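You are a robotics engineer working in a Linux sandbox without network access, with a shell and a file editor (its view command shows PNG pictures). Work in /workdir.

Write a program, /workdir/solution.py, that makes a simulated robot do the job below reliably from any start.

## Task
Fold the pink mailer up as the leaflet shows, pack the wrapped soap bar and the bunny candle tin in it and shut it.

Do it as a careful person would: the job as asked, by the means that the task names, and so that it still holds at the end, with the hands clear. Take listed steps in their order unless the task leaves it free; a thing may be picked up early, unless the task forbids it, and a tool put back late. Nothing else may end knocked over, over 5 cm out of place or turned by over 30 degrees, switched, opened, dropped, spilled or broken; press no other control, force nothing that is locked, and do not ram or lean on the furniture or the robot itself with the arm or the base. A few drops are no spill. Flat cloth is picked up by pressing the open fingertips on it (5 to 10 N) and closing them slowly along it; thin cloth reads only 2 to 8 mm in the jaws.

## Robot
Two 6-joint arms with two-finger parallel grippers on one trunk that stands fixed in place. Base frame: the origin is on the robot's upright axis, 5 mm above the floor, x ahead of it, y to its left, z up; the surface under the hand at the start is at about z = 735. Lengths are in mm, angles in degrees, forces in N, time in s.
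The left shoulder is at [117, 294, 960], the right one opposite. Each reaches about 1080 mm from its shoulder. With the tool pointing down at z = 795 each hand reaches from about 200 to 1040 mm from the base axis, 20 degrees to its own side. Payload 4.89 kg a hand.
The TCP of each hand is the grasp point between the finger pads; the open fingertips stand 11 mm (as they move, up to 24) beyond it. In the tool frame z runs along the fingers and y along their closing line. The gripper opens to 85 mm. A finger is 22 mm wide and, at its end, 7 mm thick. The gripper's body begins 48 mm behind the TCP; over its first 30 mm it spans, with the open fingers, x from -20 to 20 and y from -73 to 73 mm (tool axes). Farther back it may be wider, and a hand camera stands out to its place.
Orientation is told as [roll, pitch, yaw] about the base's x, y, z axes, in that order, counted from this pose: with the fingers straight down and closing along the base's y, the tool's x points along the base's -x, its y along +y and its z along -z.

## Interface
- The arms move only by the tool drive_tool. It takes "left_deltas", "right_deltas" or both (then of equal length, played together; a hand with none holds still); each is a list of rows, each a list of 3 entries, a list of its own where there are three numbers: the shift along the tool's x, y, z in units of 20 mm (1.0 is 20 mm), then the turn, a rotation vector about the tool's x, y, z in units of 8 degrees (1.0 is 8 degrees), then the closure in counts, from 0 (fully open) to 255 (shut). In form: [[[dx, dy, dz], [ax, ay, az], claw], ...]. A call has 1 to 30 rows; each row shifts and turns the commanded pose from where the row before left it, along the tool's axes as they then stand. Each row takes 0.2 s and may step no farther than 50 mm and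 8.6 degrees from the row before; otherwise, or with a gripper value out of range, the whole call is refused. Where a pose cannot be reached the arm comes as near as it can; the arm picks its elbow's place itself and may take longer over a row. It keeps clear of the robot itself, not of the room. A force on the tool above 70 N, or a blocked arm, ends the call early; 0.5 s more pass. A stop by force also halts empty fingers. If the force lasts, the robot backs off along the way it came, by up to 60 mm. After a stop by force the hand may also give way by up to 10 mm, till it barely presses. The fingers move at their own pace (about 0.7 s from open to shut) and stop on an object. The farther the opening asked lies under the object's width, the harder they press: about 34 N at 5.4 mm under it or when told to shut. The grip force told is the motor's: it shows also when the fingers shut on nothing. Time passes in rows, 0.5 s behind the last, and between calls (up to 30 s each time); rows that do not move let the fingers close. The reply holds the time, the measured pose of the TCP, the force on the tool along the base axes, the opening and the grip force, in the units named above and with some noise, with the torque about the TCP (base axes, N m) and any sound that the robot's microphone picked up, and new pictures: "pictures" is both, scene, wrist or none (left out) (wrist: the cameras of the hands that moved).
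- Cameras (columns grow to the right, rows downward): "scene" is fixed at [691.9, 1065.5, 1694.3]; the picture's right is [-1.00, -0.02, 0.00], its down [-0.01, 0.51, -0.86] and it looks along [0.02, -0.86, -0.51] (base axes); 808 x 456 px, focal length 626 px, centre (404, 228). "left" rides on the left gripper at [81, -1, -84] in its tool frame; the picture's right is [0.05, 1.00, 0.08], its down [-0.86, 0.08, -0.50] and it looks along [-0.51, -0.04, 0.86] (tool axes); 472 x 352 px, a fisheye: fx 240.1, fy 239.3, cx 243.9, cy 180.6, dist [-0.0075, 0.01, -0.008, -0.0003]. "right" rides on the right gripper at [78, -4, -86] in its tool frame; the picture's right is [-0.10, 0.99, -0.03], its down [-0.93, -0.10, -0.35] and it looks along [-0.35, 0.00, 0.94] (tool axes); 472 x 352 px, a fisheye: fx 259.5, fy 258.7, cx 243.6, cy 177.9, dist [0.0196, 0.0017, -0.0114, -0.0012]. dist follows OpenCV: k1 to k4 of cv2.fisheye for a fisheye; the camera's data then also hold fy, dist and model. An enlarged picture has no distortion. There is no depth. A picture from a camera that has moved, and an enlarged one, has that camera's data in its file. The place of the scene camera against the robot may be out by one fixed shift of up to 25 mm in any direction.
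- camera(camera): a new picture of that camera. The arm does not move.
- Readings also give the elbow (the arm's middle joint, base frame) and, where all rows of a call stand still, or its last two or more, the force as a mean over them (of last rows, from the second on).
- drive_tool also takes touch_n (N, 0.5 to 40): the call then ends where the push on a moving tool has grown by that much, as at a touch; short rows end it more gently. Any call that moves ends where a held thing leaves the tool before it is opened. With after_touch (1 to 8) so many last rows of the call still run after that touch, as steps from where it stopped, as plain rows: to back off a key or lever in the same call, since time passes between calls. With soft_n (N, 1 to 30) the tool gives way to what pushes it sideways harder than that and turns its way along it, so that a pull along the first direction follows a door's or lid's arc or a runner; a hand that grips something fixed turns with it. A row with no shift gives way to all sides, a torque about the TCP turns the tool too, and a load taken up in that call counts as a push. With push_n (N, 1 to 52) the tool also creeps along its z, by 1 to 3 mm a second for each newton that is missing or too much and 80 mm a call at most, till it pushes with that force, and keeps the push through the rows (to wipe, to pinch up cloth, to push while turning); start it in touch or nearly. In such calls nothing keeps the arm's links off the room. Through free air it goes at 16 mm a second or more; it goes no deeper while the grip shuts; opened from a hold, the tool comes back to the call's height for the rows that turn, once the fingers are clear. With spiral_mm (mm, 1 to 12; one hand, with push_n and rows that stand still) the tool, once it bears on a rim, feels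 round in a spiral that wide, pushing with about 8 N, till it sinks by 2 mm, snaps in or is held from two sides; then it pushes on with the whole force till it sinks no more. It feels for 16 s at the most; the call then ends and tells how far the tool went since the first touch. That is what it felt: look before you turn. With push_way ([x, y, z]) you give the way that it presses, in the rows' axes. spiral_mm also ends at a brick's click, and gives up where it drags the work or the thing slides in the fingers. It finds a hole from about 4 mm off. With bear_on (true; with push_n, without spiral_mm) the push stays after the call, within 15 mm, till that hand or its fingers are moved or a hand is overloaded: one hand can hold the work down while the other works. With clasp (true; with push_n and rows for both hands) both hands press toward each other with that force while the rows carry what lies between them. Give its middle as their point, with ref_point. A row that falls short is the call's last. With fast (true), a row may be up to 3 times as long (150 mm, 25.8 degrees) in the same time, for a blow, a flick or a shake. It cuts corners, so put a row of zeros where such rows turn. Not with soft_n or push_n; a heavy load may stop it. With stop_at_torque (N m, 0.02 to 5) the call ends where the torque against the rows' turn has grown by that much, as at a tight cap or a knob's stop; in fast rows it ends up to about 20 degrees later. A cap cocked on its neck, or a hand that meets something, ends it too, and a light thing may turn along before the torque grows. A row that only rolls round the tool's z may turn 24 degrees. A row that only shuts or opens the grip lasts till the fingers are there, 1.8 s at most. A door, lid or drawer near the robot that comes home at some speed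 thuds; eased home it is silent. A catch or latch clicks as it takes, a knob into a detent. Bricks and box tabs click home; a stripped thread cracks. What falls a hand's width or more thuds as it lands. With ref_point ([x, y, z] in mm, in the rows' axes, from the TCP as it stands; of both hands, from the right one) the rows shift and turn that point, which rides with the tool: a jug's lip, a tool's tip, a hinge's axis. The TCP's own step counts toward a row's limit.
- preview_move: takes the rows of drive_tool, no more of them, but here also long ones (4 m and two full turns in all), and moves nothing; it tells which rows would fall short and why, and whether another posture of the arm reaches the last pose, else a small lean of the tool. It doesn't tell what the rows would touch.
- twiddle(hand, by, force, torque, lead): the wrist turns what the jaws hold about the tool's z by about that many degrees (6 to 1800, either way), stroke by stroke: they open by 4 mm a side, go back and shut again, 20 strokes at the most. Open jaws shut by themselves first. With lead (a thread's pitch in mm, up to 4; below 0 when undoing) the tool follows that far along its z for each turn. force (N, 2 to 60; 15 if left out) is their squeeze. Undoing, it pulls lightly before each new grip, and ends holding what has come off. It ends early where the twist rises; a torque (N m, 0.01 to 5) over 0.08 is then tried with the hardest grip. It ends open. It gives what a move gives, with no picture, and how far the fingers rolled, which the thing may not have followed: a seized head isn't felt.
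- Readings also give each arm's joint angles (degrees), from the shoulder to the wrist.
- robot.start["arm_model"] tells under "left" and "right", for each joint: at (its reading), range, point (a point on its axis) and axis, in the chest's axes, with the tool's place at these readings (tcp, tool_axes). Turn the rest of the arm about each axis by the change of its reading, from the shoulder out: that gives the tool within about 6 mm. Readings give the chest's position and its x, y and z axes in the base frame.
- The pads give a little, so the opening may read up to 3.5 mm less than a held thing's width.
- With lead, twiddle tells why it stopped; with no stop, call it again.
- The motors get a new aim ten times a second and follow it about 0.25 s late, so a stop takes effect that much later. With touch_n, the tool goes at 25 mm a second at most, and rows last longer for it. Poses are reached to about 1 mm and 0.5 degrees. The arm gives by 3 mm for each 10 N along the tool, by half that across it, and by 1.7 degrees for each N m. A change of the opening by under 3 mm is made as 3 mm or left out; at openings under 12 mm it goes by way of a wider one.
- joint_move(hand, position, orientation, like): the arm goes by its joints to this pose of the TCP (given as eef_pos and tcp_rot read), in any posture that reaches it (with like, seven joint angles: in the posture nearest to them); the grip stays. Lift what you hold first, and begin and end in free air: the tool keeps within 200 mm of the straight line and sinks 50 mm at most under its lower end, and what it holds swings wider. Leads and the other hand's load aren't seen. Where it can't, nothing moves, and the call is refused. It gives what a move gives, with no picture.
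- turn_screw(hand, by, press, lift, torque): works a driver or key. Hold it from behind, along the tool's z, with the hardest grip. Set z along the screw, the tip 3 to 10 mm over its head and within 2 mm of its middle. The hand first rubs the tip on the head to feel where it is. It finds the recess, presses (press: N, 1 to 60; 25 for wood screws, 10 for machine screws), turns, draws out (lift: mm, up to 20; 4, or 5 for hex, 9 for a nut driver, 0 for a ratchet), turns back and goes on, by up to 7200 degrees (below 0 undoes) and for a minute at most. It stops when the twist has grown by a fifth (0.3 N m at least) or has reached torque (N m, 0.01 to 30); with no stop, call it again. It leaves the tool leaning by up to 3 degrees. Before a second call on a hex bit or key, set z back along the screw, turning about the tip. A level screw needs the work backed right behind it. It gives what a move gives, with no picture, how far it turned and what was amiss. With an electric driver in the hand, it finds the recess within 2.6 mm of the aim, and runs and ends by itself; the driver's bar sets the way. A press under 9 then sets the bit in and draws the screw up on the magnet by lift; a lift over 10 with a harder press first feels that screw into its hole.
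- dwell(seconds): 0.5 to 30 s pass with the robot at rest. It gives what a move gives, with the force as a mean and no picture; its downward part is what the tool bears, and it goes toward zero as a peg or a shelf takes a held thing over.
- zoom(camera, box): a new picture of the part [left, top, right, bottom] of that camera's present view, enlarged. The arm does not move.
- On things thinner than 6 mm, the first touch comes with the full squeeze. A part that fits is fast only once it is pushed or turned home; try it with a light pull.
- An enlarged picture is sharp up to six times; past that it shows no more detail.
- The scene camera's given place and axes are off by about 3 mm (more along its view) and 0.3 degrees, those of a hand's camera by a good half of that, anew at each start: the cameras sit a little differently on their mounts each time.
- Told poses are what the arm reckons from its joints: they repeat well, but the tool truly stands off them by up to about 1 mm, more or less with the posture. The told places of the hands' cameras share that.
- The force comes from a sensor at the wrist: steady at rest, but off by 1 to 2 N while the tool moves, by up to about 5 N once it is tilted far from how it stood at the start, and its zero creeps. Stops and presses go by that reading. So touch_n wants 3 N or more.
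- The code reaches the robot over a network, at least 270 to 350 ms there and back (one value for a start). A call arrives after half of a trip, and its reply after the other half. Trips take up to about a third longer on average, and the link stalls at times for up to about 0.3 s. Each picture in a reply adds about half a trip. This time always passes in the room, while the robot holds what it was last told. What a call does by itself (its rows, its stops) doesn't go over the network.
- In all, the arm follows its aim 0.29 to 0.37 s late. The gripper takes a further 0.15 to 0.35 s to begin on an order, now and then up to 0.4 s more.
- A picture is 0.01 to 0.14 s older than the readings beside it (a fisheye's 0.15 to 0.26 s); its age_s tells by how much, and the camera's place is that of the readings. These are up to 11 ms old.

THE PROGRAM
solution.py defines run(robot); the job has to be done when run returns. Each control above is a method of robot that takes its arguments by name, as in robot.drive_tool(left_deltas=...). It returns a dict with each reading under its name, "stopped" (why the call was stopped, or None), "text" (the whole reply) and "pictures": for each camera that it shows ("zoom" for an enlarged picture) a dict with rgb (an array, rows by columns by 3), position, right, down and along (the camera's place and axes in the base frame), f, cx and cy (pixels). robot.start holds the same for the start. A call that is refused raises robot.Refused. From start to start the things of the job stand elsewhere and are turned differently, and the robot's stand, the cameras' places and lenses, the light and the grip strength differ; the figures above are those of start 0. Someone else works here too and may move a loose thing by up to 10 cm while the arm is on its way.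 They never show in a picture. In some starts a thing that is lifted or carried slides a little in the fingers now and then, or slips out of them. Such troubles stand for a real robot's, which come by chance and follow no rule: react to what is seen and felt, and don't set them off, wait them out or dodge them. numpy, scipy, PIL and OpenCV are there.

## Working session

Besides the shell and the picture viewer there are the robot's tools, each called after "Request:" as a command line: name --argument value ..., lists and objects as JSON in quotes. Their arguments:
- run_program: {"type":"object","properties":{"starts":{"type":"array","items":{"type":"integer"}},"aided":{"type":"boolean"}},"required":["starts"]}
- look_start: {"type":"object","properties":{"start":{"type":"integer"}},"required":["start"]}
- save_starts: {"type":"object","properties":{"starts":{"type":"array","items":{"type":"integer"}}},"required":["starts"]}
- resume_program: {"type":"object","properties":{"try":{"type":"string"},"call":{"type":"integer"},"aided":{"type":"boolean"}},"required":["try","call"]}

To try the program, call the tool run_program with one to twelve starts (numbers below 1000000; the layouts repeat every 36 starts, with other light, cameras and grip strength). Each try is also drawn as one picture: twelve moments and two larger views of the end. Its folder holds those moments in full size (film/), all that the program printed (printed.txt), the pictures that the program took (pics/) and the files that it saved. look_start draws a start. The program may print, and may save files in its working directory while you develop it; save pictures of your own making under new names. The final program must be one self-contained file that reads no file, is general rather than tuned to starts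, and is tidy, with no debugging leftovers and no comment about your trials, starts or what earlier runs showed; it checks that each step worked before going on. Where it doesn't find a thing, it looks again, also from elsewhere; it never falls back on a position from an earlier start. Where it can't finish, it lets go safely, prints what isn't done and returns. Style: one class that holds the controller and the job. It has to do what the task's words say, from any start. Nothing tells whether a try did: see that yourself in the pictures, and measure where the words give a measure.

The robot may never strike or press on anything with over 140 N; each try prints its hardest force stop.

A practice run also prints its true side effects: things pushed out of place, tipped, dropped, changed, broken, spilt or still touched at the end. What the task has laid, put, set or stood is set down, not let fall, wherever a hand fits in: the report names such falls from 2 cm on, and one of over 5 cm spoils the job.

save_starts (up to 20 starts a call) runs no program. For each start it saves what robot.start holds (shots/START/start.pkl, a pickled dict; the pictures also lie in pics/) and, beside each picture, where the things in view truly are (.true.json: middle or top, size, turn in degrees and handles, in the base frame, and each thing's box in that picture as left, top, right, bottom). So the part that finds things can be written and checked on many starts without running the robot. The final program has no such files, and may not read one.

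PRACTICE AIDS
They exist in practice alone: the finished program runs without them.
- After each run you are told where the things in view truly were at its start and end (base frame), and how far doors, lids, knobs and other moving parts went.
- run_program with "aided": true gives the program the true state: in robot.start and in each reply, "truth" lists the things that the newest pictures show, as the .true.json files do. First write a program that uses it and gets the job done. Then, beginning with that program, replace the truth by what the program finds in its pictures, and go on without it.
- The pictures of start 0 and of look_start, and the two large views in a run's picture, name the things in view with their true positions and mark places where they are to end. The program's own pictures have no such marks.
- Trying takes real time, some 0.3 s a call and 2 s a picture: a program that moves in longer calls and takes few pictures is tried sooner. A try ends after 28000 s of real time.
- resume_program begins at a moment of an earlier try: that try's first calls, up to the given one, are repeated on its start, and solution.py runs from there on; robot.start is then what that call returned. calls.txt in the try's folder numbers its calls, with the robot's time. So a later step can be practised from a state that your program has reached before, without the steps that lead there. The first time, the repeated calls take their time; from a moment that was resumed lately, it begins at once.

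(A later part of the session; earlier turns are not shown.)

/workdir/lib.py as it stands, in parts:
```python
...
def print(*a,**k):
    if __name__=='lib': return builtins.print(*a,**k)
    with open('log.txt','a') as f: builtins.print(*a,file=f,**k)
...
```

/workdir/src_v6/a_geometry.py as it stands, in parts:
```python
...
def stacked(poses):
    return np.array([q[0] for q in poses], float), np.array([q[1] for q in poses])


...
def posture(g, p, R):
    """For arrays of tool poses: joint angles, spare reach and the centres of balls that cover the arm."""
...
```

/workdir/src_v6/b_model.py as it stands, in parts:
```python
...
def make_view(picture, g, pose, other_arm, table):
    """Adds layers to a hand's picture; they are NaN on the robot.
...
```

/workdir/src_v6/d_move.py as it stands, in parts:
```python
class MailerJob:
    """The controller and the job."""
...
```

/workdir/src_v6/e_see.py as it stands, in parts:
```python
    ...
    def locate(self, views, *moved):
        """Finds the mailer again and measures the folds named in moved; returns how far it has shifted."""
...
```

```bash
cd /workdir && cat dev.py; cat src/b_model.py
```

```text
# ---- dev wrapper
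import pickle,traceback,os,time,zlib
np.set_printoptions(precision=1,suppress=True,linewidth=220)
def log(*a):
    with open('log.txt','a') as f: print(*a,file=f)
def short(n): return n[0]+n[-1] if isinstance(n,str) else 'lr'[n[1]>0]+''.join(w[0] for w in n[0].split())
class Spy:
    def __init__(s,r): s.r=r; s.n=0; s.start=r.start; s.Refused=r.Refused; s.truth={}; s.take(r.start); s.t=0; s.said={}
    def take(s,x):
        s.fresh={t['name']:t for t in x.get('truth') or []}; s.truth.update(s.fresh); s.t=x.get('time',getattr(s,'t',0)); return x
    def __getattr__(s,n):
        def f(**k):
            s.n+=1; x=s.take(getattr(s.r,n)(**k))
            e=' | '.join(l for l in x['text'].split('\n') if l.startswith('heard'))
            if 'out of reach' in x['text']: log('     !!',[l for l in x['text'].split('\n') if 'out of reach' in l])
            if e or (x.get('stopped') and n!='camera'): log('     !',s.n,e,(x.get('stopped') or '')[:70])
            return x
        return f
class Dev(MailerJob):
    attempt=0
    def tr(s,all=False):
        o=[]; R=s.robot
        for n,t in sorted(R.fresh.items()):
            if 'now' in t and 'mailer' in n:
                if abs(t['now']-R.said.get(n,0))>1.5 or all and abs(t['now'])>1.5: o.append(''.join(w[0] for w in n.split()[2:])+'=%.0f'%t['now']); R.said[n]=t['now']
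            elif n in('pink mailer','wrapped soap bar','bunny candle tin'):
                v=vec(*t['centre'],t['yaw'],t['tilt'])
                if np.abs(v-R.said.get(n,0)).max()>1.5 or all and n[0]=='p': o.append('%s@%s y%.1f t%d'%(n[0].upper(),s.local(v[:3]),wrap(t['yaw']-s.frame[3]),t['tilt'])); R.said[n]=v
        return ' '.join(o)
    def play(s,ways,rest=0,**k):
        n=max(map(len,ways.values())); W={g:(ways.get(g,[s.pose[g]])+ways.get(g,[s.pose[g]])[-1:]*n)[:n] for g in HANDS}; w=''
        gap=arm_gap(*(posture(g,*stacked(W[g]))[2] for g in HANDS)).min()
        if gap<8: w+=' GAP%d'%gap
        if s.distances is not None:
            for g in ways:
                r=s.room(g,*stacked(W[g]))[0].min()
                if r<0: w+=' ROOM%d'%r
        try: return super().play(ways,rest,**k)
        finally:
            B=turn(z=s.frame[3]); fn=[f for f in traceback.extract_stack() if f.name not in('play','drive','move','travel')][-1]
            log(f'#{s.robot.n} {fn.name}:{fn.lineno}',*(f'{NAME[g][0]} e{((s.measured(g)[0]-s.pose[g][0])@B).round().astype(int)} F{(s.force(g)@B).round().astype(int)} o{s.reading[NAME[g]+"_opening"]:.0f}' for g in ways),s.tr(),w)
    def photo(s,g):
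        v=super().photo(g); n=s.robot.n
        pickle.dump((dict({k:x for k,x in v.items() if k not in('colour','pale')}),s.measured(g),s.measured(-g),s.state(),s.robot.truth),open(f'view{n:03d}.pkl','wb')); return v
    def scan(s,views,n):
        super().scan(views,n); log('   scan',short(n),s.folds[n])
    def fit(s,views,*a,**k):
        q=super().fit(views,*a,**k); free=s.springy
        if not a or len(a[0])>2: log(f'   fit#{s.robot.n} n{len(views)} q{q:.2f}',' '.join('%s:%.0f'%(short(n),s.folds[n]) for n in sorted(free,key=short)),'|',s.tr(True),*(s.mount.values() if k.get('calibrate') else ()))
        return q
    def state(s): return dict({k:v for k,v in s.__dict__.items() if k not in('robot','reading','distances')},heights=None if s.distances is None else (s.distances<0).sum(0)*MAP_STEP)
    def steps(s):
        for i,(text,f,a) in enumerate(super().steps()):
            if FIRST<=i<LAST:
                def step(i=i,f=f,text=text):
                    log(f'== {i} {text} #{s.attempt} call {s.robot.n} t{s.robot.t:.0f} cpu{time.process_time():.0f}',s.frame)
                    if not os.path.exists(f'state{i}.pkl'): pickle.dump((s.state(),s.robot.n),open(f'state{i}.pkl','wb'))
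                    try: f()
                    except Exception as e:
                        log('FAIL',i,repr(e) if isinstance(e,RuntimeError) else traceback.format_exc())
                        pickle.dump((s.state(),s.robot.n),open(f'fail{s.robot.n}.pkl','wb'))
                        if s.attempt>=RETRY: raise Quit
                        raise
                yield text,step,a
    def plan_transfer(s,*a):
        r=super().plan_transfer(*a); log('   plan',a[0],s.items[a[0]],'room%d g%d'%r[:2],unaim(r[3][1][1]),s.local(r[3][-1][0])); return r
    def plan_spot(s):
        q=super().plan_spot(); log('   spot %d'%min(s.room(g,*placed(q[0],EVERY_HAND,g))[0].min() for g in HANDS),q[0],s.on_table(q[0]),q[1]); return q
    def contents(s,g):
        c=super().contents(g); log('   contents',len(c),*((c.min(0),c.max(0)) if len(c) else ())); return c
class Quit(Exception): pass
def run(robot):
    j=Dev(Spy(robot))
    if FIRST:
        d,j.robot.n=pickle.loads(zlib.decompress(STATE)); j.__dict__.update(d)
        solid=np.arange(0,700,MAP_STEP)[:,None,None]<j.heights; solid[0,0,0]=True; j.distances=np.where(solid,.5-ndimage.distance_transform_edt(solid),ndimage.distance_transform_edt(~solid)-.5)*MAP_STEP
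    try: j.work()
    except Quit: pass
    finally: log('END t%.0f'%j.robot.t,j.tr(True))
# ---------------------------------------------------------------- the mailer

CARD = 2.8
HALF_WIDTH, HALF_DEPTH, WALL, LID = 93.2, 51.5, 63.0, 99.5
BLANK_MIDDLE = vec(0, 50, 0)
ITEMS = {"tin": (52, 52, 18), "soap": (81, 51, 21)}  # length, width, height
MAP_MIDDLE, MAP_HALF, MAP_STEP = (700, 0), (600, 1000), 10


def make_panels():
    """name: (parent, point on the hinge, hinge axis, outline in the flat blank)."""
    def whole(half):
        return np.array(half + [(-x, y) for x, y in half[::-1]], float)

    panels = {
        "base": (None, None, None, whole([(93.2, -51.5), (93.2, 51.5)])),
        "front": ("base", (0, -51.5), (-1, 0), whole([(5, -105), (10.5, -114.3), (90.6, -114.3), (90.6, -51.5)])),
        "back": ("base", (0, 51.5), (1, 0), whole([(90.6, 51.5), (90.6, 114.5)])),
        "lid": ("back", (0, 114.5), (1, 0), whole([(82.6, 114.5), (82.6, 214)])),
        "tuck": ("lid", (0, 214), (1, 0),
                 whole([(77.5, 214), (77.5, 249), (75.8, 257.2), (71, 264.4), (64, 269.1), (55.5, 270.8)]))}
    ear = np.array([(89.9, 54.8), (133.5, 54.8), (137.4, 58.7), (137.4, 96.5), (112.5, 111), (89.9, 112.5)])
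    for g in HANDS:
        for name, parent, hinge, outline in (
                ("front ear", "front", 89.9, ear * (1, -1)),
                ("back ear", "back", 89.9, ear),
                ("outer", "base", 93.2, [(93.2, -53), (156.3, -53), (156.3, 53), (93.2, 53)]),
                ("rim", ("outer", g), 156.3, [(156.3, -48.8), (163.2, -48.5), (163.2, 48.5), (156.3, 48.8)]),
                ("inner", ("rim", g), 163.2, [(163.2, -48.5), (224, -45.7), (224, -9.5), (227, -8), (227, 8),
                                              (224, 9.5), (224, 45.7), (163.2, 48.5)]),
                ("wing", "lid", 82, [(82, 117.3), (91, 118.3), (100, 122), (109, 128), (118, 136), (127, 147),
                                     (136, 159.3), (136, 188.5), (82, 207.7)])):
            panels[name, g] = (parent, (g * hinge, 0), (0, -g), np.array(outline) * (g, 1))
    return panels


PANELS = make_panels()


def make_edge_samples():
    """Points along both faces' outlines: their panel's index, their place and the outline's direction."""
    samples = []
    for index, (_, _, _, outline) in enumerate(PANELS.values()):
        for a, b in zip(outline, np.roll(outline, -1, 0)):
            n = int(norm(b - a) / 6)
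            samples += [(index, *(a + (b - a) * (i + 0.5) / n), z, *((b - a) / norm(b - a)), 0)
                        for i in range(n) for z in (-CARD / 2, CARD / 2)]
    samples = np.array(samples)
    return samples[:, 0].astype(int), samples[:, 1:4], samples[:, 4:]


EDGE_PANEL, EDGE_POINT, EDGE_WAY = make_edge_samples()


def panel_frames(frame, folds):
    """name: (rotation, shift) that take a flat panel to its place, for these fold angles."""
    frames = {"base": (turn(z=frame[3]), frame[:3] + UP * CARD / 2)}
    for name, (parent, hinge, axis, _) in PANELS.items():
        if parent:
            R, t = frames[parent]
            Q, h = turn(*(vec(*axis) * folds.get(name, 0))), vec(*hinge, 0)
            frames[name] = (R @ Q, t + R @ (h - Q @ h))
    return frames


def folded(frame, folds, panel, points):
    """Places of points of the flat blank that lie on the panels with these indices."""
    R, t = (np.array(part)[panel] for part in zip(*panel_frames(frame, folds).values()))
    return np.einsum("nij,nj->ni", R, points) + t


def silhouette(frame, folds, to_pixels, shape):
    """Mask of the mailer in a picture of this shape."""
    mask = np.zeros(shape[:2], np.uint8)
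    for name, (R, t) in panel_frames(frame, folds).items():
        corners = PANELS[name][3]
        steps = np.linspace(0, 1, 4, endpoint=False)[:, None]
        ring = (corners[:, None] + steps * (np.roll(corners, -1, 0) - corners)[:, None]).reshape(-1, 2)
        for z in np.linspace(-CARD / 2, CARD / 2, 4):
            pixels = to_pixels(ring @ R[:, :2].T + t + z * R[:, 2])
            cv2.fillPoly(mask, [np.round(pixels * 16).astype(np.int32)], 1, shift=4)
    return mask


# ---------------------------------------------------------------- pictures

def project(view, points, mount=np.zeros(6)):
    """Pixels of base-frame points; mount corrects the camera's place and turn, in the tool's axes."""
    axes = turn(*view["tool"] @ mount[3:]) @ np.column_stack([view["right"], view["down"], view["along"]])
    x, y, z = np.moveaxis((points - view["position"] - view["tool"] @ mount[:3]) @ axes, -1, 0)
    if view.get("model") == "fisheye":
        r = np.hypot(x, y) + 1e-9
        angle = np.minimum(np.arctan2(r, z), 1.4)
        scale = angle * np.polyval([*view["dist"][::-1], 1], angle ** 2) / r
    else:
        scale = 1 / np.maximum(z, 1)
    return np.stack([view["cx"] + view["f"] * scale * x,
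                     view["cy"] + view.get("fy", view["f"]) * scale * y], -1)


def sample(image, pixels):
    """Values of a float image at an array (rows, columns, 2) of pixels; NaN outside it."""
    return cv2.remap(image, pixels.astype(np.float32), None, cv2.INTER_LINEAR, borderValue=(np.nan,) * 4)


def make_view(picture, g, pose, other_arm, table):
    """Adds layers to a hand's picture; they are NaN on the robot.

    colour: log colours. pale: 0 on wood, 1 on white things and on lit card.
    card: like pale, but 1 on card in the shade too, and NaN on the room's floor in front of the table.
    Two more have no NaN. white: higher on white things than on card. cut: high on the card's thin white edges.
    """
    rgb = cv2.GaussianBlur(picture["rgb"].astype(np.float32), (0, 0), 0.7)
    black = (rgb[..., 0] < 0.33 * np.percentile(rgb[..., 0], 70)) & (rgb[..., 0] < 1.5 * rgb[..., 1] + 8)
    hidden = ndimage.binary_opening(black, np.ones((4, 4))).astype(np.uint8)
    p, R, opening = pose
    view = dict(picture, hand=g, tool=R)
    for side in (-1, 1):
        finger = np.array([(x, side * (opening / 2 + y), tip_length(opening) - z)
                           for x in (-12, 12) for y, z in ((-1, -1), (9, -1), (14, 7), (32, 50), (-1, 50))])
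        cv2.fillConvexPoly(hidden, cv2.convexHull(project(view, p + finger @ R.T).astype(np.int32)), 1)
    for ball, radius in zip(other_arm, BALL_RADII):
        sight = ball - view["position"]
        if sight @ view["along"] > 0.3 * norm(sight):
            cv2.circle(hidden, project(view, ball).astype(int).tolist(), int(view["f"] * radius / norm(sight)), 1, -1)
    colour = np.log(rgb + 6)
    view["white"] = 1.2 * colour[..., 1] - colour[..., 0]
    colour[ndimage.binary_dilation(hidden, iterations=4)] = np.nan
    red, yellow = colour[..., 0] - colour[..., 1], colour[..., 1] - colour[..., 2]
    white = min(np.nanpercentile(yellow, 2), 0.08)
    wood = np.median(np.append(yellow[yellow > white + 0.13], white + 0.25))
    pale = ((wood - yellow) / (wood - white)).astype(np.float32)
    dark = np.median(np.append(colour[pale < 0.3, 1], 5)) - colour[..., 1]
    reddest_wood = np.percentile(np.append(red[(pale < 0.3) & (dark < 0.35)], 0.3), 90)
    pink = red - 0.95 * reddest_wood - 0.545 * yellow + 0.375 * wood - 0.25 * np.maximum(dark - 1, 0) + 0.012
    card = np.maximum(pale, np.minimum(pink / 0.12, 1).astype(np.float32))
    if table is not None:
        ring = [(min(5, 1500 * cos(a)), 500 + 1500 * sin(a), 0) for a in range(0, 360, 2)]
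        cv2.fillPoly(card, [project(view, located(table, ring)).astype(np.int32)], np.nan)
    return dict(view, colour=colour, pale=pale, card=card,
                cut=np.clip(5 * ndimage.black_tophat(np.nan_to_num(red), 9) - 0.15, 0, 0.6))


def plane_grid(middle, half, step):
    """Level grid of points round middle: rows go along y and columns along x."""
    x, y = np.meshgrid(*(np.arange(-h, h + 0.1, step) for h in np.broadcast_to(half, 2)))
    return np.asarray(middle, float) + np.dstack([x, y, 0 * x])


def mean_of_known(layers, fill):
    """Mean over the first axis of what is not NaN."""
    count = np.isfinite(layers).sum(0)
    return np.where(count, np.nansum(layers, 0) / np.maximum(count, 1), fill).astype(np.float32)


def match_edges(view, mount, frame, folds, reach):
    """Pairs the mailer's predicted outline with the card's edge in the picture, up to reach mm away.

    Returns the indices of the edge samples that found a partner, the partners' pixels, the outward
    normals scaled to mm a pixel, and how many samples should have been in sight.
    """
    points = folded(frame, folds, EDGE_PANEL, EDGE_POINT)
    pixels = project(view, points, mount)
    way = project(view, folded(frame, folds, EDGE_PANEL, EDGE_POINT + EDGE_WAY), mount) - pixels
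    normal = way[:, ::-1] * (1, -1) / (norm(way)[:, None] + 1e-9)
    mask = silhouette(frame, folds, lambda q: 4 * project(view, q, mount), 4 * np.array(view["pale"].shape))
    cover = sample(mask.astype(np.float32), 4 * (pixels[:, None] + vec(-4, -0.5, 0.5, 4)[:, None] * normal[:, None]))
    ahead = (cover[:, 2] + cover[:, 3] < 0.5) & (cover[:, 0] > 0.5)
    behind = (cover[:, 0] + cover[:, 1] < 0.5) & (cover[:, 3] > 0.5)
    normal[behind] *= -1
    index = np.flatnonzero(ahead | behind)
    if not len(index):
        return index, pixels[:0], normal[:0], 0
    pixels, normal = pixels[index], normal[index]
    scale = norm(points[index] - view["position"]) / view["f"]
    along = np.arange(-40, 40.1, 0.5)
    profile = sample(view["card"], pixels[:, None] + along[:, None] * normal[:, None])
    kernel = np.r_[np.ones(7), 0, -np.ones(7)] / 7
    step = ndimage.correlate1d(np.clip(profile, -0.1, 1.1), kernel, axis=1)
    in_sight = np.isfinite(step[:, len(along) // 2])
    away = np.abs(along) * scale[:, None] / (reach + 1.5 * scale[:, None])
    step = np.nan_to_num(step) * (away < 1) * (1 - 0.3 * away)
    best = np.clip(step.argmax(1), 8, len(along) - 9)
    found = in_sight & (step.max(1) > 0.25)
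    near = np.take_along_axis(profile, best[:, None] + np.arange(-8, 9), 1)
    inside, outside = near[:, :4].mean(1, keepdims=True), near[:, -4:].mean(1, keepdims=True)
    share = np.clip((near[:, 4:-4] - outside) / np.maximum(inside - outside, 0.1), 0.15, 0.85)
    offset = along[best] + (share - 0.5).sum(1) * 0.5 / 0.7
    found &= np.isfinite(offset)
    partners = pixels + offset[:, None] * normal
    return index[found], partners[found], (normal * scale[:, None])[found], in_sight.sum()


def sharp_steps(layer):
    """What is left of a layer above each row's ground level when gentle slopes, such as glare, are taken out."""
    slope = np.gradient(cv2.GaussianBlur(layer, (0, 0), 1), axis=1)
    steps = np.cumsum(np.where(np.abs(slope) > 0.01, slope, 0), 1)
    return steps - np.percentile(steps, 10, axis=1, keepdims=True)


def edge_field(colours, step):
    """For a grid of log colours: vectors toward the whiter side, about 1 long at sharp edges and short elsewhere."""
    white = cv2.GaussianBlur(colours @ np.float32([-1, 1, 0.6]), (3, 3), 1)
    slope = np.dstack(np.gradient(white, step)[::-1])
    return slope / np.hypot(norm(slope), 0.012)[..., None]


def item_outlines(name, guesses):
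    """Points and inward normals round an item's top, for rows of (x, y, yaw, length, width)."""
    points = normals = np.array([(cos(a), sin(a)) for a in np.arange(3.75, 360, 7.5)])
    sizes = guesses[:, None, [3, 3]]
    if name == "soap":
        points = points / np.abs(points).max(1, keepdims=True)
        normals, sizes = np.trunc(points), guesses[:, None, 3:]
    c, s = cos(guesses[:, 2]), sin(guesses[:, 2])
    spin = np.moveaxis([[c, s], [-s, c]], -1, 0)
    return guesses[:, None, :2] + points * sizes / 2 @ spin, -normals @ spin


def match_item(name, field, grid):
    """The best fit of an item's outline to the edge field of a level grid, as (agreement, x, y, yaw)."""
    step, size = grid[0, 1, 0] - grid[0, 0, 0], vec(*ITEMS[name][:2])
    inflow = -np.gradient(field[..., 0], axis=1) - np.gradient(field[..., 1], axis=0)
    reach = round(54 / step)
    yaws = range(0, 180, 10) if name == "soap" else [0]
    shapes = np.array([(0, 0, yaw, *scale * size) for yaw in yaws for scale in (0.92, 1, 1.08)])
    rings = np.int32(16 * (item_outlines(name, shapes - (0, 0, 0, step, step))[0] / step + reach))
    rough = np.array([cv2.filter2D(inflow, -1, cv2.fillPoly(np.zeros((2 * reach + 1,) * 2), [ring], 1, shift=4))
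                      for ring in rings])
    best = rough.max(0)
    peaks = best * (best == ndimage.maximum_filter(best, round(20 / step)))
    nudges = vec(0.6, 0.6, 1, 1, 1) * list(product((0, -1, 1), repeat=5))
    fits = []
    for rank, (row, column) in enumerate(zip(*np.unravel_index(np.argsort(-peaks, None)[:6], peaks.shape))):
        guess = vec(*grid[row, column, :2], *shapes[rough[:, row, column].argmax(), 2:])
        for stride in (3, 3, 1.5, 1.5, 0.7):
            guesses = guess + stride * nudges
            guesses[:, 3:] = np.clip(guesses[:, 3:], 0.86 * size, 1.14 * size)
            points, normals = item_outlines(name, guesses)
            inward = (sample(field, (points - grid[0, 0, :2]) / step) * normals).sum(-1)
            agreement = (np.fmax(inward, 0) ** 3).mean(1)
            guess = guesses[agreement.argmax()]
        fits.append((agreement.max() - 0.03 * rank, *guess[:3]))
    return max(fits)
```

```bash
cd /workdir; for f in r2.py r3.py t40.py t41.py; do echo "#### $f"; cat $f; done; cat runs/083_start1161/pics/148_left.json
```

```text
#### r2.py
from rect import *
B=Rz(-80.75); O=V(591,77,734)
ims=[]
pic,P,_=pickle.load(open(f'runs/004_start4/b0.pkl','rb'))
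# find slots
def slot(n,sx,O):
    pic=pickle.load(open(f'runs/004_start4/{n}.pkl','rb'))[0]
    im=rect(pic,O,B[:,0],B[:,1],(sx*86-25,sx*86+25),(-35,35),8,0).astype(float)
    m=((im[...,0]<im[...,1]*0.85)|(im[...,2]<0.7*np.median(im[...,2]))); ys,xs=np.nonzero(m)
    lo,hi=np.percentile(xs,[0.5,99.5])/8+sx*86-25, 35-np.percentile(ys,[0.5,99.5])/8
    print(lo,hi); return V(lo.mean(),hi.mean(),0)
a,b=slot('b0',-1,O),slot('b1',1,O)
O=O+B@(a+b)/2; B=B@Rz(np.degrees(np.arctan2(b[1]-a[1],b[0]-a[0]))); print(O,np.linalg.norm(a-b))
def R(n,u,w): 
    return rect(pickle.load(open(f'runs/004_start4/{n}.pkl','rb'))[0],O,B[:,0],B[:,1],u,w,5)
cv2.imwrite('v/a.png',np.vstack([R('b5',(-20,240),(130,280)),R('b3',(-20,240),(20,130)),R('b1',(-20,240),(-120,20))]))
#### r3.py
from rect import *
ims=[]
k=0.17
for i in range(36):
    s=pickle.load(open(f'shots/{i}/start.pkl','rb'))
    im=rect(s['pictures']['scene'],V(0,0,740),V(0,-1,0),V(1,0,0),(-900,1000),(-100,1400),k,0)
    P=lambda x,y:(int((-y+900)*k),int((1400-x)*k))
    for y in (-420,420): cv2.circle(im,P(60,y),8,(255,255,0),2)
    for x in (500,1000): cv2.line(im,P(x,-30),P(x,30),(0,255,0),1)
    cv2.line(im,P(0,0),P(1400,0),(0,255,0),1)
    for h in H: cv2.circle(im,P(*s[h+'_eef_pos'][:2]),4,(0,0,255),-1)
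    cv2.putText(im,str(i),(5,20),0,0.6,(0,255,255),2); ims.append(im)
    print(i,s['left_eef_pos'],s['right_eef_pos'],s['right_tcp_rot'],s['chest position'][2],s['pictures']['left']['rgb'].shape,s['pictures']['left']['f'],s['pictures']['right']['f'],s['pictures']['scene']['f']) if i<10 else 0
cv2.imwrite('v/a.png',np.vstack([np.hstack(ims[r*6:r*6+6]) for r in range(6)]))
#### t40.py
import sys,pickle,glob
exec(''.join(open(f).read() for f in sorted(glob.glob('/workdir/src/*.py'))))
np.set_printoptions(precision=0,suppress=True,linewidth=220)
d,_=pickle.load(open(sys.argv[1],'rb'))
j=MailerJob.__new__(MailerJob); j.__dict__.update(d)
solid=np.arange(0,700,MAP_STEP)[:,None,None]<j.heights; solid[0,0,0]=True; j.distances=(ndimage.distance_transform_edt(~solid)-.5)*MAP_STEP
print(j.table,j.frame)
s=j
rows=[]
for depth,left,yaw in product(range(85,330,15),range(470,660,15),range(-106,-73,4)):
    spot=vec(*located(s.table,(depth,left,0)),yaw)
    floor=located(spot,FLOOR_NEEDED)
    corners=located(spot,[(240*g,-HALF_DEPTH,0) for g in HANDS])
    r=[s.room(g,*placed(spot,EVERY_HAND,g))[0] for g in HANDS]; l=[s.room(g,*placed(spot,LID_HAND,g))[0] for g in HANDS]
    v=[s.clearance(floor).min(),s.on_table(corners).min()-5,r[0].min(),r[1].min(),max(l[0].min(),l[1].min())]
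    rows.append([min(v),depth,left,yaw,*spot[:2],*v,r[0].argmin(),r[1].argmin(),l[0].min(),l[0].argmin(),l[1].min(),l[1].argmin()])
rows=np.array(rows); print('min depth left yaw x y floor corner R L lid iR iL lidR i lidL i'); print(rows[np.argsort(-rows[:,0])[:25]])
im=cv2.applyColorMap(np.clip(j.heights,0,255).astype(np.uint8),cv2.COLORMAP_JET); cv2.imwrite('v/a.png',cv2.resize(im[::-1],None,fx=5,fy=5,interpolation=0))
#### t41.py
import sys,pickle,glob
exec(''.join(open(f).read() for f in sorted(glob.glob('/workdir/src/*.py'))))
np.set_printoptions(precision=0,suppress=True,linewidth=220)
from multiprocessing import Pool
def cone(c,z0):
    P=[(c[0]+r*cos(a),c[1]+r*sin(a),z0+(52 if r<11 else 4+40*(1-r/80))) for r in range(0,81,5) for a in range(0,360,5)]
    return np.array(P)
def go(run):
    d,_=pickle.load(open(f'runs/{run}/state2.pkl','rb'))
    out=[]
    for mode in (0,1):
        s=MailerJob.__new__(MailerJob); s.__dict__.update(d)
        h=s.heights
        if mode>=1: h=np.maximum(h,np.minimum(ndimage.distance_transform_edt(h>0)*MAP_STEP,80))
        solid=np.arange(0,700,MAP_STEP)[:,None,None]<h; solid[0,0,0]=True; s.distances=(ndimage.distance_transform_edt(~solid)-.5)*MAP_STEP
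        if mode>=1: s.distances=np.where(solid,.5-ndimage.distance_transform_edt(solid),ndimage.distance_transform_edt(~solid)-.5)*MAP_STEP
        global FLOOR_NEEDED
        strips=FLOOR_STRIPS if mode<2 else [(260,-40,0),(235,-55,55)]+FLOOR_STRIPS[1:]
        FLOOR_NEEDED=np.array([(x, y, 0) for half, near, far in strips for x in np.linspace(-half, half, half // 12 + 2) for y in np.linspace(near, far, 6)])
        spot,g=s.plan_spot()
        r=[s.room(g,*placed(spot,EVERY_HAND,g))[0] for g in HANDS]; l=s.room(g,*placed(spot,LID_HAND,g))[0]
        b=posture(-1,*placed(spot,EVERY_HAND,-1))[2]; t=gap_to(b[:,1:],BALL_RADII[1:],cone((646,106),s.frame[2]))
        out.append(f'{run} m{mode} {spot} R{r[0].min():.0f}@{r[0].argmin()} L{r[1].min():.0f}@{r[1].argmin()} lid{l.min():.0f}@{l.argmin()} true{t.min():.0f}@{t.argmin()}')
    return '\n'.join(out)
with Pool(4) as p: print('\n'.join(p.map(go,sys.argv[1:])))
{"position": [426.6, 202.6, 1091.0], "right": [0.9558, 0.2926, -0.0283], "down": [0.2606, -0.7992, 0.5416], "along": [0.1359, -0.525, -0.8402], "f": 261.6, "cx": 227.5, "cy": 177.7, "fy": 260.7, "dist": [-0.0097, 0.0128, -0.013, -0.0004], "model": "fisheye", "age_s": 0.184}
```

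```bash
cd /workdir && RETRY=2 ./mk 8 && tail -2 solution.py
```

```text
    finally: log('END t%.0f'%j.robot.t,j.tr(True))
LAST=8;FIRST=0;RETRY=2;TRUTH=0
```

Request:
run_program --starts '[1161]' --aided true

```text
start 1161: the program ran to its end; ended at 359 s after 131 calls; force stops 0; side effects: none; picture: runs/084_start1161/film.png
truly, at the start (base frame, mm): pink mailer middle [738.0, -14.0, 741.0], turned -67.0 degrees; wrapped soap bar middle [981.0, -129.0, 750.0], turned 159.0 degrees; pink mailer inside top [742.0, -12.0, 743.0], turned -67.0 degrees; bunny candle tin middle [646.0, 287.0, 749.0], turned -103.0 degrees; pink mailer left inner wall middle [663.0, 165.0, 741.0], turned to -0.0 degrees (shut 90.0, open 0.0); pink mailer left wall top middle [676.0, 134.0, 741.0], turned to -0.0 degrees (shut 90.0, open 0.0); striped carousel roof middle [631.0, 469.0, 763.0], turned -71.0 degrees; pink mailer right front ear middle [707.0, -149.0, 741.0], turned to -0.0 degrees (shut 90.0, open 0.0); pink mailer left outer wall middle [690.0, 102.0, 741.0], turned to -0.0 degrees (shut 90.0, open 0.0); pink mailer right inner wall middle [813.0, -192.0, 741.0], turned to -0.0 degrees (shut 90.0, open 0.0); pink mailer left front ear middle [619.0, 58.0, 741.0], turned to -0.0 degrees (shut 90.0, open 0.0); pink mailer right wall top middle [800.0, -161.0, 741.0], turned to -0.0 degrees (shut 90.0, open 0.0); pink mailer left back ear middle [770.0, 122.0, 741.0], turned to 0.0 degrees (shut 90.0, open 0.0); pink mailer right outer wall middle [787.0, -129.0, 741.0], turned to -0.0 degrees (shut 90.0, open 0.0); flowered carousel column middle [543.0, 578.0, 791.0], turned -125.0 degrees; pink mailer front wall middle [662.0, -46.0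, 741.0], turned to 0.0 degrees (shut 90.0, open 0.0)
truly, at the end (base frame, mm): pink mailer middle [479.0, -9.0, 741.0], turned -79.0 degrees; wrapped soap bar middle [981.0, -129.0, 750.0], turned 159.0 degrees; pink mailer inside top [483.0, -8.0, 743.0], turned -79.0 degrees; bunny candle tin middle [646.0, 287.0, 749.0], turned -103.0 degrees; pink mailer tuck flap middle [532.0, 1.0, 928.0], turned to 35.1 degrees (shut 90.0, open 0.0); pink mailer left lid wing middle [520.0, 106.0, 854.0], turned to 0.2 degrees (shut 90.0, open 0.0); pink mailer right lid wing middle [561.0, -100.0, 854.0], turned to 0.1 degrees (shut 90.0, open 0.0); pink mailer lid middle [541.0, 3.0, 854.0], turned to -0.1 degrees (shut 90.0, open 0.0); pink mailer left front ear middle [431.0, 73.0, 773.0], turned to 88.6 degrees (shut 90.0, open 0.0); pink mailer right front ear middle [466.0, -104.0, 773.0], turned to 87.7 degrees (shut 90.0, open 0.0); pink mailer left back ear middle [493.0, 85.0, 773.0], turned to 90.6 degrees (shut 90.0, open 0.0); pink mailer right back ear middle [528.0, -92.0, 774.0], turned to 88.1 degrees (shut 90.0, open 0.0); pink mailer left outer wall middle [455.0, 113.0, 741.0], turned to 0.1 degrees (shut 90.0, open 0.0); pink mailer right outer wall middle [504.0, -132.0, 741.0], turned to 0.0 degrees (shut 90.0, open 0.0); pink mailer left wall top middle [448.0, 148.0, 741.0], turned to -0.7 degrees (shut 90.0, open 0.0); pink mailer right wall top middle [510.0, -166.0, 741.0], turned to -0.7 degrees (shut 90.0, open 0.0)
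truly, parts that move: pink mailer left inner wall turns from 90 (shut) to 0 (open) degrees: -0 at the start, -0 to 0.8 on the way, 0.7 at the end; pink mailer left wall top turns from 90 (shut) to 0 (open) degrees: -0 at the start, -0.8 to -0 on the way, -0.7 at the end; pink mailer right front ear turns from 90 (shut) to 0 (open) degrees: -0 at the start, -45.6 to 158.8 on the way, 87.7 at the end; pink mailer left outer wall turns from 90 (shut) to 0 (open) degrees: -0 at the start, -0 to 0.7 on the way, 0.1 at the end; pink mailer right inner wall turns from 90 (shut) to 0 (open) degrees: -0 at the start, -0 to 0.8 on the way, 0.7 at the end; pink mailer left front ear turns from 90 (shut) to 0 (open) degrees: -0 at the start, -45.6 to 159.8 on the way, 88.6 at the end; pink mailer right wall top turns from 90 (shut) to 0 (open) degrees: -0 at the start, -0.7 to -0 on the way, -0.7 at the end; pink mailer left back ear turns from 90 (shut) to 0 (open) degrees: 0 at the start, -44.5 to 158.4 on the way, 90.6 at the end
The mailer is packed and shut.
```

```bash
cd /workdir && ./mk final && cmp solution.py final_v6.py && echo restored; ./L 1161 5 | head -120; ls runs/084_start1161/*.pkl
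```

```text
restored
## /workdir/runs/084_start1161
== 5 fold the back wall up #0 call 69 t178 cpu12 [482.5 -9.4 739.9 -78. ]
#72 hold:748 l e[0 0 13] F[-7 -3 32] o86 
#73 hold:753 l e[2 1 19] F[-2 -1 44] o86 
 fit#74 n1 q0.98 ft:92 | P@[-0.7 -0.2 1.1] y-0.0 t0 fw=90 lfe=-22 rfe=-22
 fit#74 n1 q0.98 ft:92 | P@[-0.7 -0.1 1.1] y-0.0 t0 fw=90 lfe=-22 rfe=-22
#76 fold_back_wall:1300 r e[0 0 1] F[0 5 2] o0 bw=86 l=11 tf=41 
#77 fold_back_wall:1302 r e[0 0 0] F[0 2 0] o0 bw=41 l=1 tf=36 
#81 hold:748 l e[-1 0 13] F[1 -5 36] o86 
#82 hold:753 l e[-1 1 17] F[0 0 44] o86 
#83 fold_back_wall:1305 r e[0 0 0] F[0 3 0] o0 bw=98 l=7 
#84 fold_back_wall:1306 r e[0 0 -1] F[0 2 0] o0 bw=109 
#85 fold_back_wall:1307 r e[1 0 1] F[1 2 2] o0 bw=126 l=1 
#86 fold_back_wall:1308 r e[2 9 12] F[5 20 22] o0 P@[-1.2 -3.2 1.1] y-1.0 t0 bw=143 lbe=-8 rbe=-8 
#89 fold_back_wall:1310 r e[-1 0 0] F[0 1 -1] o85 bw=91 fw=78 lbe=-20 
#91 gather:740 r e[0 1 0] F[0 1 0] o85 l e[-1 0 1] F[0 0 -1] o85 rbe=-20 
 scan bk 90.30939666488689
 scan rbe -18
 scan lbe -18
 fit#93 n2 q0.70 bk:91 ft:167 | P@[-1.1 0.4 1.1] y-0.2 t0 lbe=-20 lfe=-22 rbe=-20 rfe=-22 tf=35
 scan bk 90.39509280658258
 scan rbe -18
 scan lbe -18
 fit#93 n2 q0.89 bk:91 ft:76 | P@[-1.2 0.4 1.1] y-0.2 t0 lbe=-20 lfe=-22 rbe=-20 rfe=-22 tf=35
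== 6 fold the right ears in #0 call 93 t250 cpu15 [478.9 -10.2 739.9 -78.8]
#96 hold:748 l e[0 0 13] F[1 -5 37] o86 
#97 hold:753 l e[0 2 16] F[-3 -1 45] o86 
 scan bk 91.0919755376191
 fit#98 n1 q0.94 bk:91 ft:76 | P@[-1.1 0.2 1.1] y-0.3 t0 bw=91 fw=78 lbe=-20 lfe=-22 rfe=-22 tf=35
 scan bk 91.07865369157493
 fit#98 n1 q0.94 bk:91 ft:76 | P@[-1.1 0.2 1.1] y-0.3 t0 bw=91 fw=78 lbe=-20 lfe=-22 rfe=-22 tf=35
#102 fold_ears:1328 r e[0 0 0] F[0 0 0] o0 bw=85 rbe=156 
#103 fold_ears:1329 r e[0 0 0] F[0 1 0] o0 rbe=88 
#106 fold_ears:1328 r e[0 0 0] F[0 1 0] o0 fw=85 rfe=159 
#107 fold_ears:1329 r e[0 1 0] F[0 1 -1] o0 rfe=88 
 scan bk 84.6917132863024
 scan rbe 88
 scan rfe 88
 fit#112 n2 q0.86 bk:84 ft:87 | P@[-1. 0.4 1.1] y-0.3 t0 lbe=-20 lfe=-22 rbe=88 rfe=88 tf=35
 scan bk 84.21170726113792
 scan rbe 88
 scan rfe 88
 fit#112 n2 q0.86 bk:84 ft:87 | P@[-1. 0.3 1.1] y-0.3 t0 lbe=-20 lfe=-22 rbe=88 rfe=88 tf=35
== 7 fold the left ears in #0 call 112 t303 cpu19 [478.9 -10.1 739.9 -78.7]
#115 hold:748 r e[1 1 13] F[-4 -4 33] o86 
#116 hold:753 r e[2 2 18] F[0 -4 46] o86 
 scan bk 84
 fit#117 n1 q0.80 bk:84 ft:86 | P@[-1.5 0.3 1.1] y-0.4 t0 bw=84 fw=85 lfe=-22 rbe=88 rfe=88 tf=35
 scan bk 84
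 fit#117 n1 q0.78 bk:84 ft:87 | P@[-1.5 0.3 1.1] y-0.5 t0 bw=84 fw=85 lfe=-22 rbe=88 rfe=88 tf=35
#121 fold_ears:1328 l e[0 0 0] F[0 0 0] o0 lbe=158 
#122 fold_ears:1329 l e[0 0 -1] F[1 1 -1] o0 lbe=91 
#125 fold_ears:1328 l e[1 1 0] F[0 1 -1] o0 lfe=160 
#126 fold_ears:1329 l e[1 0 0] F[1 0 -1] o0 lfe=89 
 scan bk 84.46620524351655
 scan lbe 90
 scan lfe 90
 fit#131 n2 q0.89 bk:85 ft:87 | P@[-1.1 -0. 1.1] y-0.3 t0 lbe=91 lfe=89 rbe=88 rfe=88 tf=35
 scan bk 84.44510098974573
 scan lbe 90
 scan lfe 90
 fit#131 n2 q0.89 bk:84 ft:87 | P@[-1.2 -0. 1.1] y-0.3 t0 lbe=91 lfe=89 rbe=88 rfe=88 tf=35
END t358 P@[-1.1 -0. 1.1] y-0.3 t0 lbe=91 lfe=89 rbe=88 rfe=88 tf=35
runs/084_start1161/state0.pkl
runs/084_start1161/state1.pkl
runs/084_start1161/state2.pkl
runs/084_start1161/state3.pkl
runs/084_start1161/state4.pkl
runs/084_start1161/state5.pkl
runs/084_start1161/state6.pkl
runs/084_start1161/state7.pkl
runs/084_start1161/view001.pkl
runs/084_start1161/view002.pkl
runs/084_start1161/view004.pkl
runs/084_start1161/view005.pkl
runs/084_start1161/view007.pkl
runs/084_start1161/view008.pkl
runs/084_start1161/view015.pkl
runs/084_start1161/view025.pkl
runs/084_start1161/view029.pkl
runs/084_start1161/view038.pkl
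runs/084_start1161/view039.pkl
runs/084_start1161/view042.pkl
runs/084_start1161/view044.pkl
runs/084_start1161/view046.pkl
runs/084_start1161/view049.pkl
runs/084_start1161/view051.pkl
runs/084_start1161/view053.pkl
runs/084_start1161/view059.pkl
runs/084_start1161/view068.pkl
runs/084_start1161/view074.pkl
runs/084_start1161/view092.pkl
runs/084_start1161/view093.pkl
runs/084_start1161/view098.pkl
runs/084_start1161/view111.pkl
runs/084_start1161/view112.pkl
runs/084_start1161/view117.pkl
runs/084_start1161/view130.pkl
runs/084_start1161/view131.pkl
```

```bash
cd /workdir && cat t35.py; echo ------; cat t36.py; cat > t42.py <<'E'
import sys,pickle,glob,json
exec(''.join(open(f).read() for f in sorted(glob.glob('/workdir/src/*.py'))))
np.set_printoptions(precision=1,suppress=True,linewidth=220)
D='runs/084_start1161/'
def load(n): return pickle.load(open(D+f'view{n:03d}.pkl','rb'))
v,me,ot,st,tr=load(92)
j=MailerJob.__new__(MailerJob); j.__dict__.update(st)
ref={1:load(92),-1:load(93)}
def cam(v): return np.column_stack([v['right'],v['down'],v['along']]),np.array(v['position'])
def view(name,like):
    g=1 if 'right' in name else -1
    pic=json.load(open(f'runs/083_start1161/pics/{name}.json')); pic={k:(np.array(x) if isinstance(x,list) else x) for k,x in pic.items()}
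    pic['rgb']=cv2.imread(f'runs/083_start1161/pics/{name}.png')[...,::-1].copy()
    A,a=cam(ref[g][0]); B,b=cam(pic); p,R,o=ref[g][1]; Q=B@A.T
    return make_view(pic,g,(b+Q@(p-a),Q@R,o),posture(-g,*stacked([load(like)[2]]))[2][0],j.table)
old=j.refit
def refit(v,m,r):
    q=old(v,m,r); print('   reach',r,'q%.2f'%q[0],q[1],{(k if isinstance(k,str) else k[0][0]+str(k[1])):round(x) for k,x in q[2].items()}); return q
j.refit=refit
def go(vs,*m):
    print([n for n,_ in vs])
    try: j.locate([view(*x) for x in vs],*m)
    except RuntimeError as e: print('  FAIL',e)
go([('119_right',92),('120_left',93)],('back ear',1),('back ear',-1))
go([('126_right',98)])
j.folds.update({('back ear',1):88,('front ear',1):88})
go([('141_right',111),('142_left',112)],('back ear',1),('front ear',1))
go([('148_left',117)])
L=('back ear',-1),('front ear',-1)
go([('152_right',111),('153_left',112)],*L)
go([('159_left',117)])
for a,b in((164,165),(167,168),(171,172)): go([(f'{a}_right',111),(f'{b}_left',112)],*L)
E
python3 t42.py
```

```text
# replay locate() on all stored views: SRC=dir python3 t35.py out.pkl
exec(open('/workdir/t33.py').read().split("def one")[0])
exec('def short'+open('/workdir/t5.py').read().split('def short')[1].split('def one')[0].replace('r.replace("_","_start")','r'))
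def one(a):
  try:
    r,G,prev=a; cv2.setNumThreads(1); rs=np.random.RandomState(G[0])
    JV=[lv(f'{r}:{n}') for n in G]; j=JV[-1][0]; V=[v for _,v in JV]
    if 'front' not in j.folds or len(j.table)!=4: return None
    at=norm(j.local(j.me[0],V[-1]['hand'])-LOOKOUT[0])<30
    if not at and (j.springy or len(G)>1 or norm(j.local(j.me[0])[:2]-(0,-80))>90): return None
    old=lv(f'{r}:{prev}')[0].folds if prev else j.folds
    moved=[n for n in j.folds if abs(j.folds[n]-old.get(n,0))>30 and n[0] not in('rim','inner') and not(n=='tuck' and j.folds[n]>80)]
    for n in j.folds:
        if n not in moved and old.get(n)==j.folds[n] and n in j.tfolds: j.folds[n]=j.tfolds[n]+rs.randn()*2
    j.springy&={"front","back"} if "front" in j.springy else {"lid"}
    if "front" not in j.springy: j.folds["front"]=90
    j.frame=j.frame+vec(*eval(os.environ.get('D','0,0,0,0'))); d0=j.local(j.tf[:3])
    Q=[]; f=j.fit; j.fit=lambda *a,**k:(Q.append(f(*a,**k)),Q[-1])[1]
    try: j.locate(V,*moved); lost=0
    except RuntimeError as x: lost=1
    d=j.local(j.tf[:3])
    return f'{r}:{G[0]}',len(G),max(Q[1::2]),lost,norm(d[:2]),abs(wrap(j.tf[3]-j.frame[3])),norm(d0[:2]),{short(n):j.folds[n]-j.tfolds[n] for n in [*moved,*j.springy] if n in j.tfolds},Q[1::2]
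  except Exception as e: return None
if __name__=='__main__':
    A=[]
    for r in runs():
        G=groups(r); A+=[(r,g,G[i-1][0] if i else 0) for i,g in enumerate(G)]
    with Pool(2) as P: pickle.dump([x for x in P.imap(one,A[::int(os.environ.get('EVERY',1))],4) if x],open(sys.argv[1],'wb'))
------
import pickle,sys,numpy as np
np.set_printoptions(precision=2,suppress=True)
for v in sys.argv[1:]:
    R=pickle.load(open(f'rep_{v}.pkl','rb')); [r[7].pop('tk',0) for r in R]; R=[r for r in R if r[0]>'050']; ok=[r for r in R if not r[3]]
    e=np.array([r[4] for r in ok]); y=np.array([r[5] for r in ok]); q=np.array([r[2] for r in ok]); f=np.abs([x for r in ok for x in r[7].values()])
    print(v,len(R),'lost',len(R)-len(ok),'err',np.percentile(e,[50,90,99]),'>4:',(e>4).sum(),'>8:',(e>8).sum(),'yaw>2:',(y>2).sum(),'q',np.percentile(q,[1,10,50]),'fold',np.percentile(f,[50,90,99]),'>10:',(f>10).sum())
    if v==sys.argv[-1]:
        for r in R:
            if r[3] or r[4]>6 or r[5]>2.5 or any(abs(x)>12 for x in r[7].values()): print('  ',r[0].replace('start',''),r[1],'LOST'*r[3],np.array(r[4:7]).round(1),{k:int(x) for k,x in r[7].items() if abs(x)>12},np.array(r[8]))
['119_right', '120_left']
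   reach 5 q0.64 [478.9 -12.  739.9 -78.8] {'front': 171, 'f1': -24, 'f-1': -27, 'tuck': 39, 'back': 90, 'b1': -18, 'b-1': -18}
   reach 20 q0.87 [478.9 -12.  739.9 -78.8] {'front': 78, 'f1': -24, 'f-1': -27, 'tuck': 39, 'back': 90, 'b1': -18, 'b-1': -18}
['126_right']
   reach 5 q0.92 [478.9 -12.  739.9 -78.6] {'front': 78, 'f1': -24, 'f-1': -27, 'tuck': 39, 'back': 91, 'b1': -18, 'b-1': -18}
   reach 20 q0.92 [478.9 -12.  739.9 -78.6] {'front': 78, 'f1': -24, 'f-1': -27, 'tuck': 39, 'back': 91, 'b1': -18, 'b-1': -18}
['141_right', '142_left']
   reach 5 q0.85 [479.  -11.6 739.9 -78.6] {'front': 87, 'f1': 88, 'f-1': -27, 'tuck': 39, 'back': 84, 'b1': 88, 'b-1': -18}
   reach 20 q0.85 [479.  -11.6 739.9 -78.6] {'front': 87, 'f1': 88, 'f-1': -27, 'tuck': 39, 'back': 84, 'b1': 88, 'b-1': -18}
['148_left']
   reach 5 q0.77 [478.9 -11.8 739.9 -78.5] {'front': 86, 'f1': 88, 'f-1': -27, 'tuck': 39, 'back': 85, 'b1': 88, 'b-1': -18}
   reach 20 q0.77 [478.7 -11.8 739.9 -78.5] {'front': 86, 'f1': 88, 'f-1': -27, 'tuck': 39, 'back': 84, 'b1': 88, 'b-1': -18}
['152_right', '153_left']
   reach 5 q0.87 [479.1 -11.7 739.9 -78.6] {'front': 87, 'f1': 88, 'f-1': -24, 'tuck': 39, 'back': 84, 'b1': 88, 'b-1': -18}
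   reach 20 q0.87 [479.1 -11.7 739.9 -78.6] {'front': 87, 'f1': 88, 'f-1': -24, 'tuck': 39, 'back': 84, 'b1': 88, 'b-1': -18}
['159_left']
   reach 5 q0.75 [479.2 -11.9 739.9 -78.5] {'front': 86, 'f1': 88, 'f-1': -24, 'tuck': 39, 'back': 85, 'b1': 88, 'b-1': -18}
   reach 20 q0.74 [479.  -12.  739.9 -78.5] {'front': 86, 'f1': 88, 'f-1': -24, 'tuck': 39, 'back': 85, 'b1': 88, 'b-1': -18}
['164_right', '165_left']
   reach 5 q0.88 [478.4 -11.8 739.9 -78.7] {'front': 87, 'f1': 88, 'f-1': -21, 'tuck': 39, 'back': 84, 'b1': 88, 'b-1': -18}
   reach 20 q0.89 [478.4 -11.9 739.9 -78.7] {'front': 87, 'f1': 88, 'f-1': -21, 'tuck': 39, 'back': 84, 'b1': 88, 'b-1': -18}
['167_right', '168_left']
   reach 5 q0.89 [478.4 -11.8 739.9 -78.7] {'front': 87, 'f1': 88, 'f-1': -21, 'tuck': 39, 'back': 84, 'b1': 88, 'b-1': -18}
   reach 20 q0.89 [478.4 -11.8 739.9 -78.7] {'front': 87, 'f1': 88, 'f-1': -21, 'tuck': 39, 'back': 84, 'b1': 88, 'b-1': -18}
['171_right', '172_left']
   reach 5 q0.90 [478.4 -11.9 739.9 -78.7] {'front': 87, 'f1': 88, 'f-1': -18, 'tuck': 39, 'back': 84, 'b1': 88, 'b-1': -18}
   reach 20 q0.90 [478.4 -11.9 739.9 -78.7] {'front': 87, 'f1': 88, 'f-1': -18, 'tuck': 39, 'back': 84, 'b1': 88, 'b-1': -18}
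```

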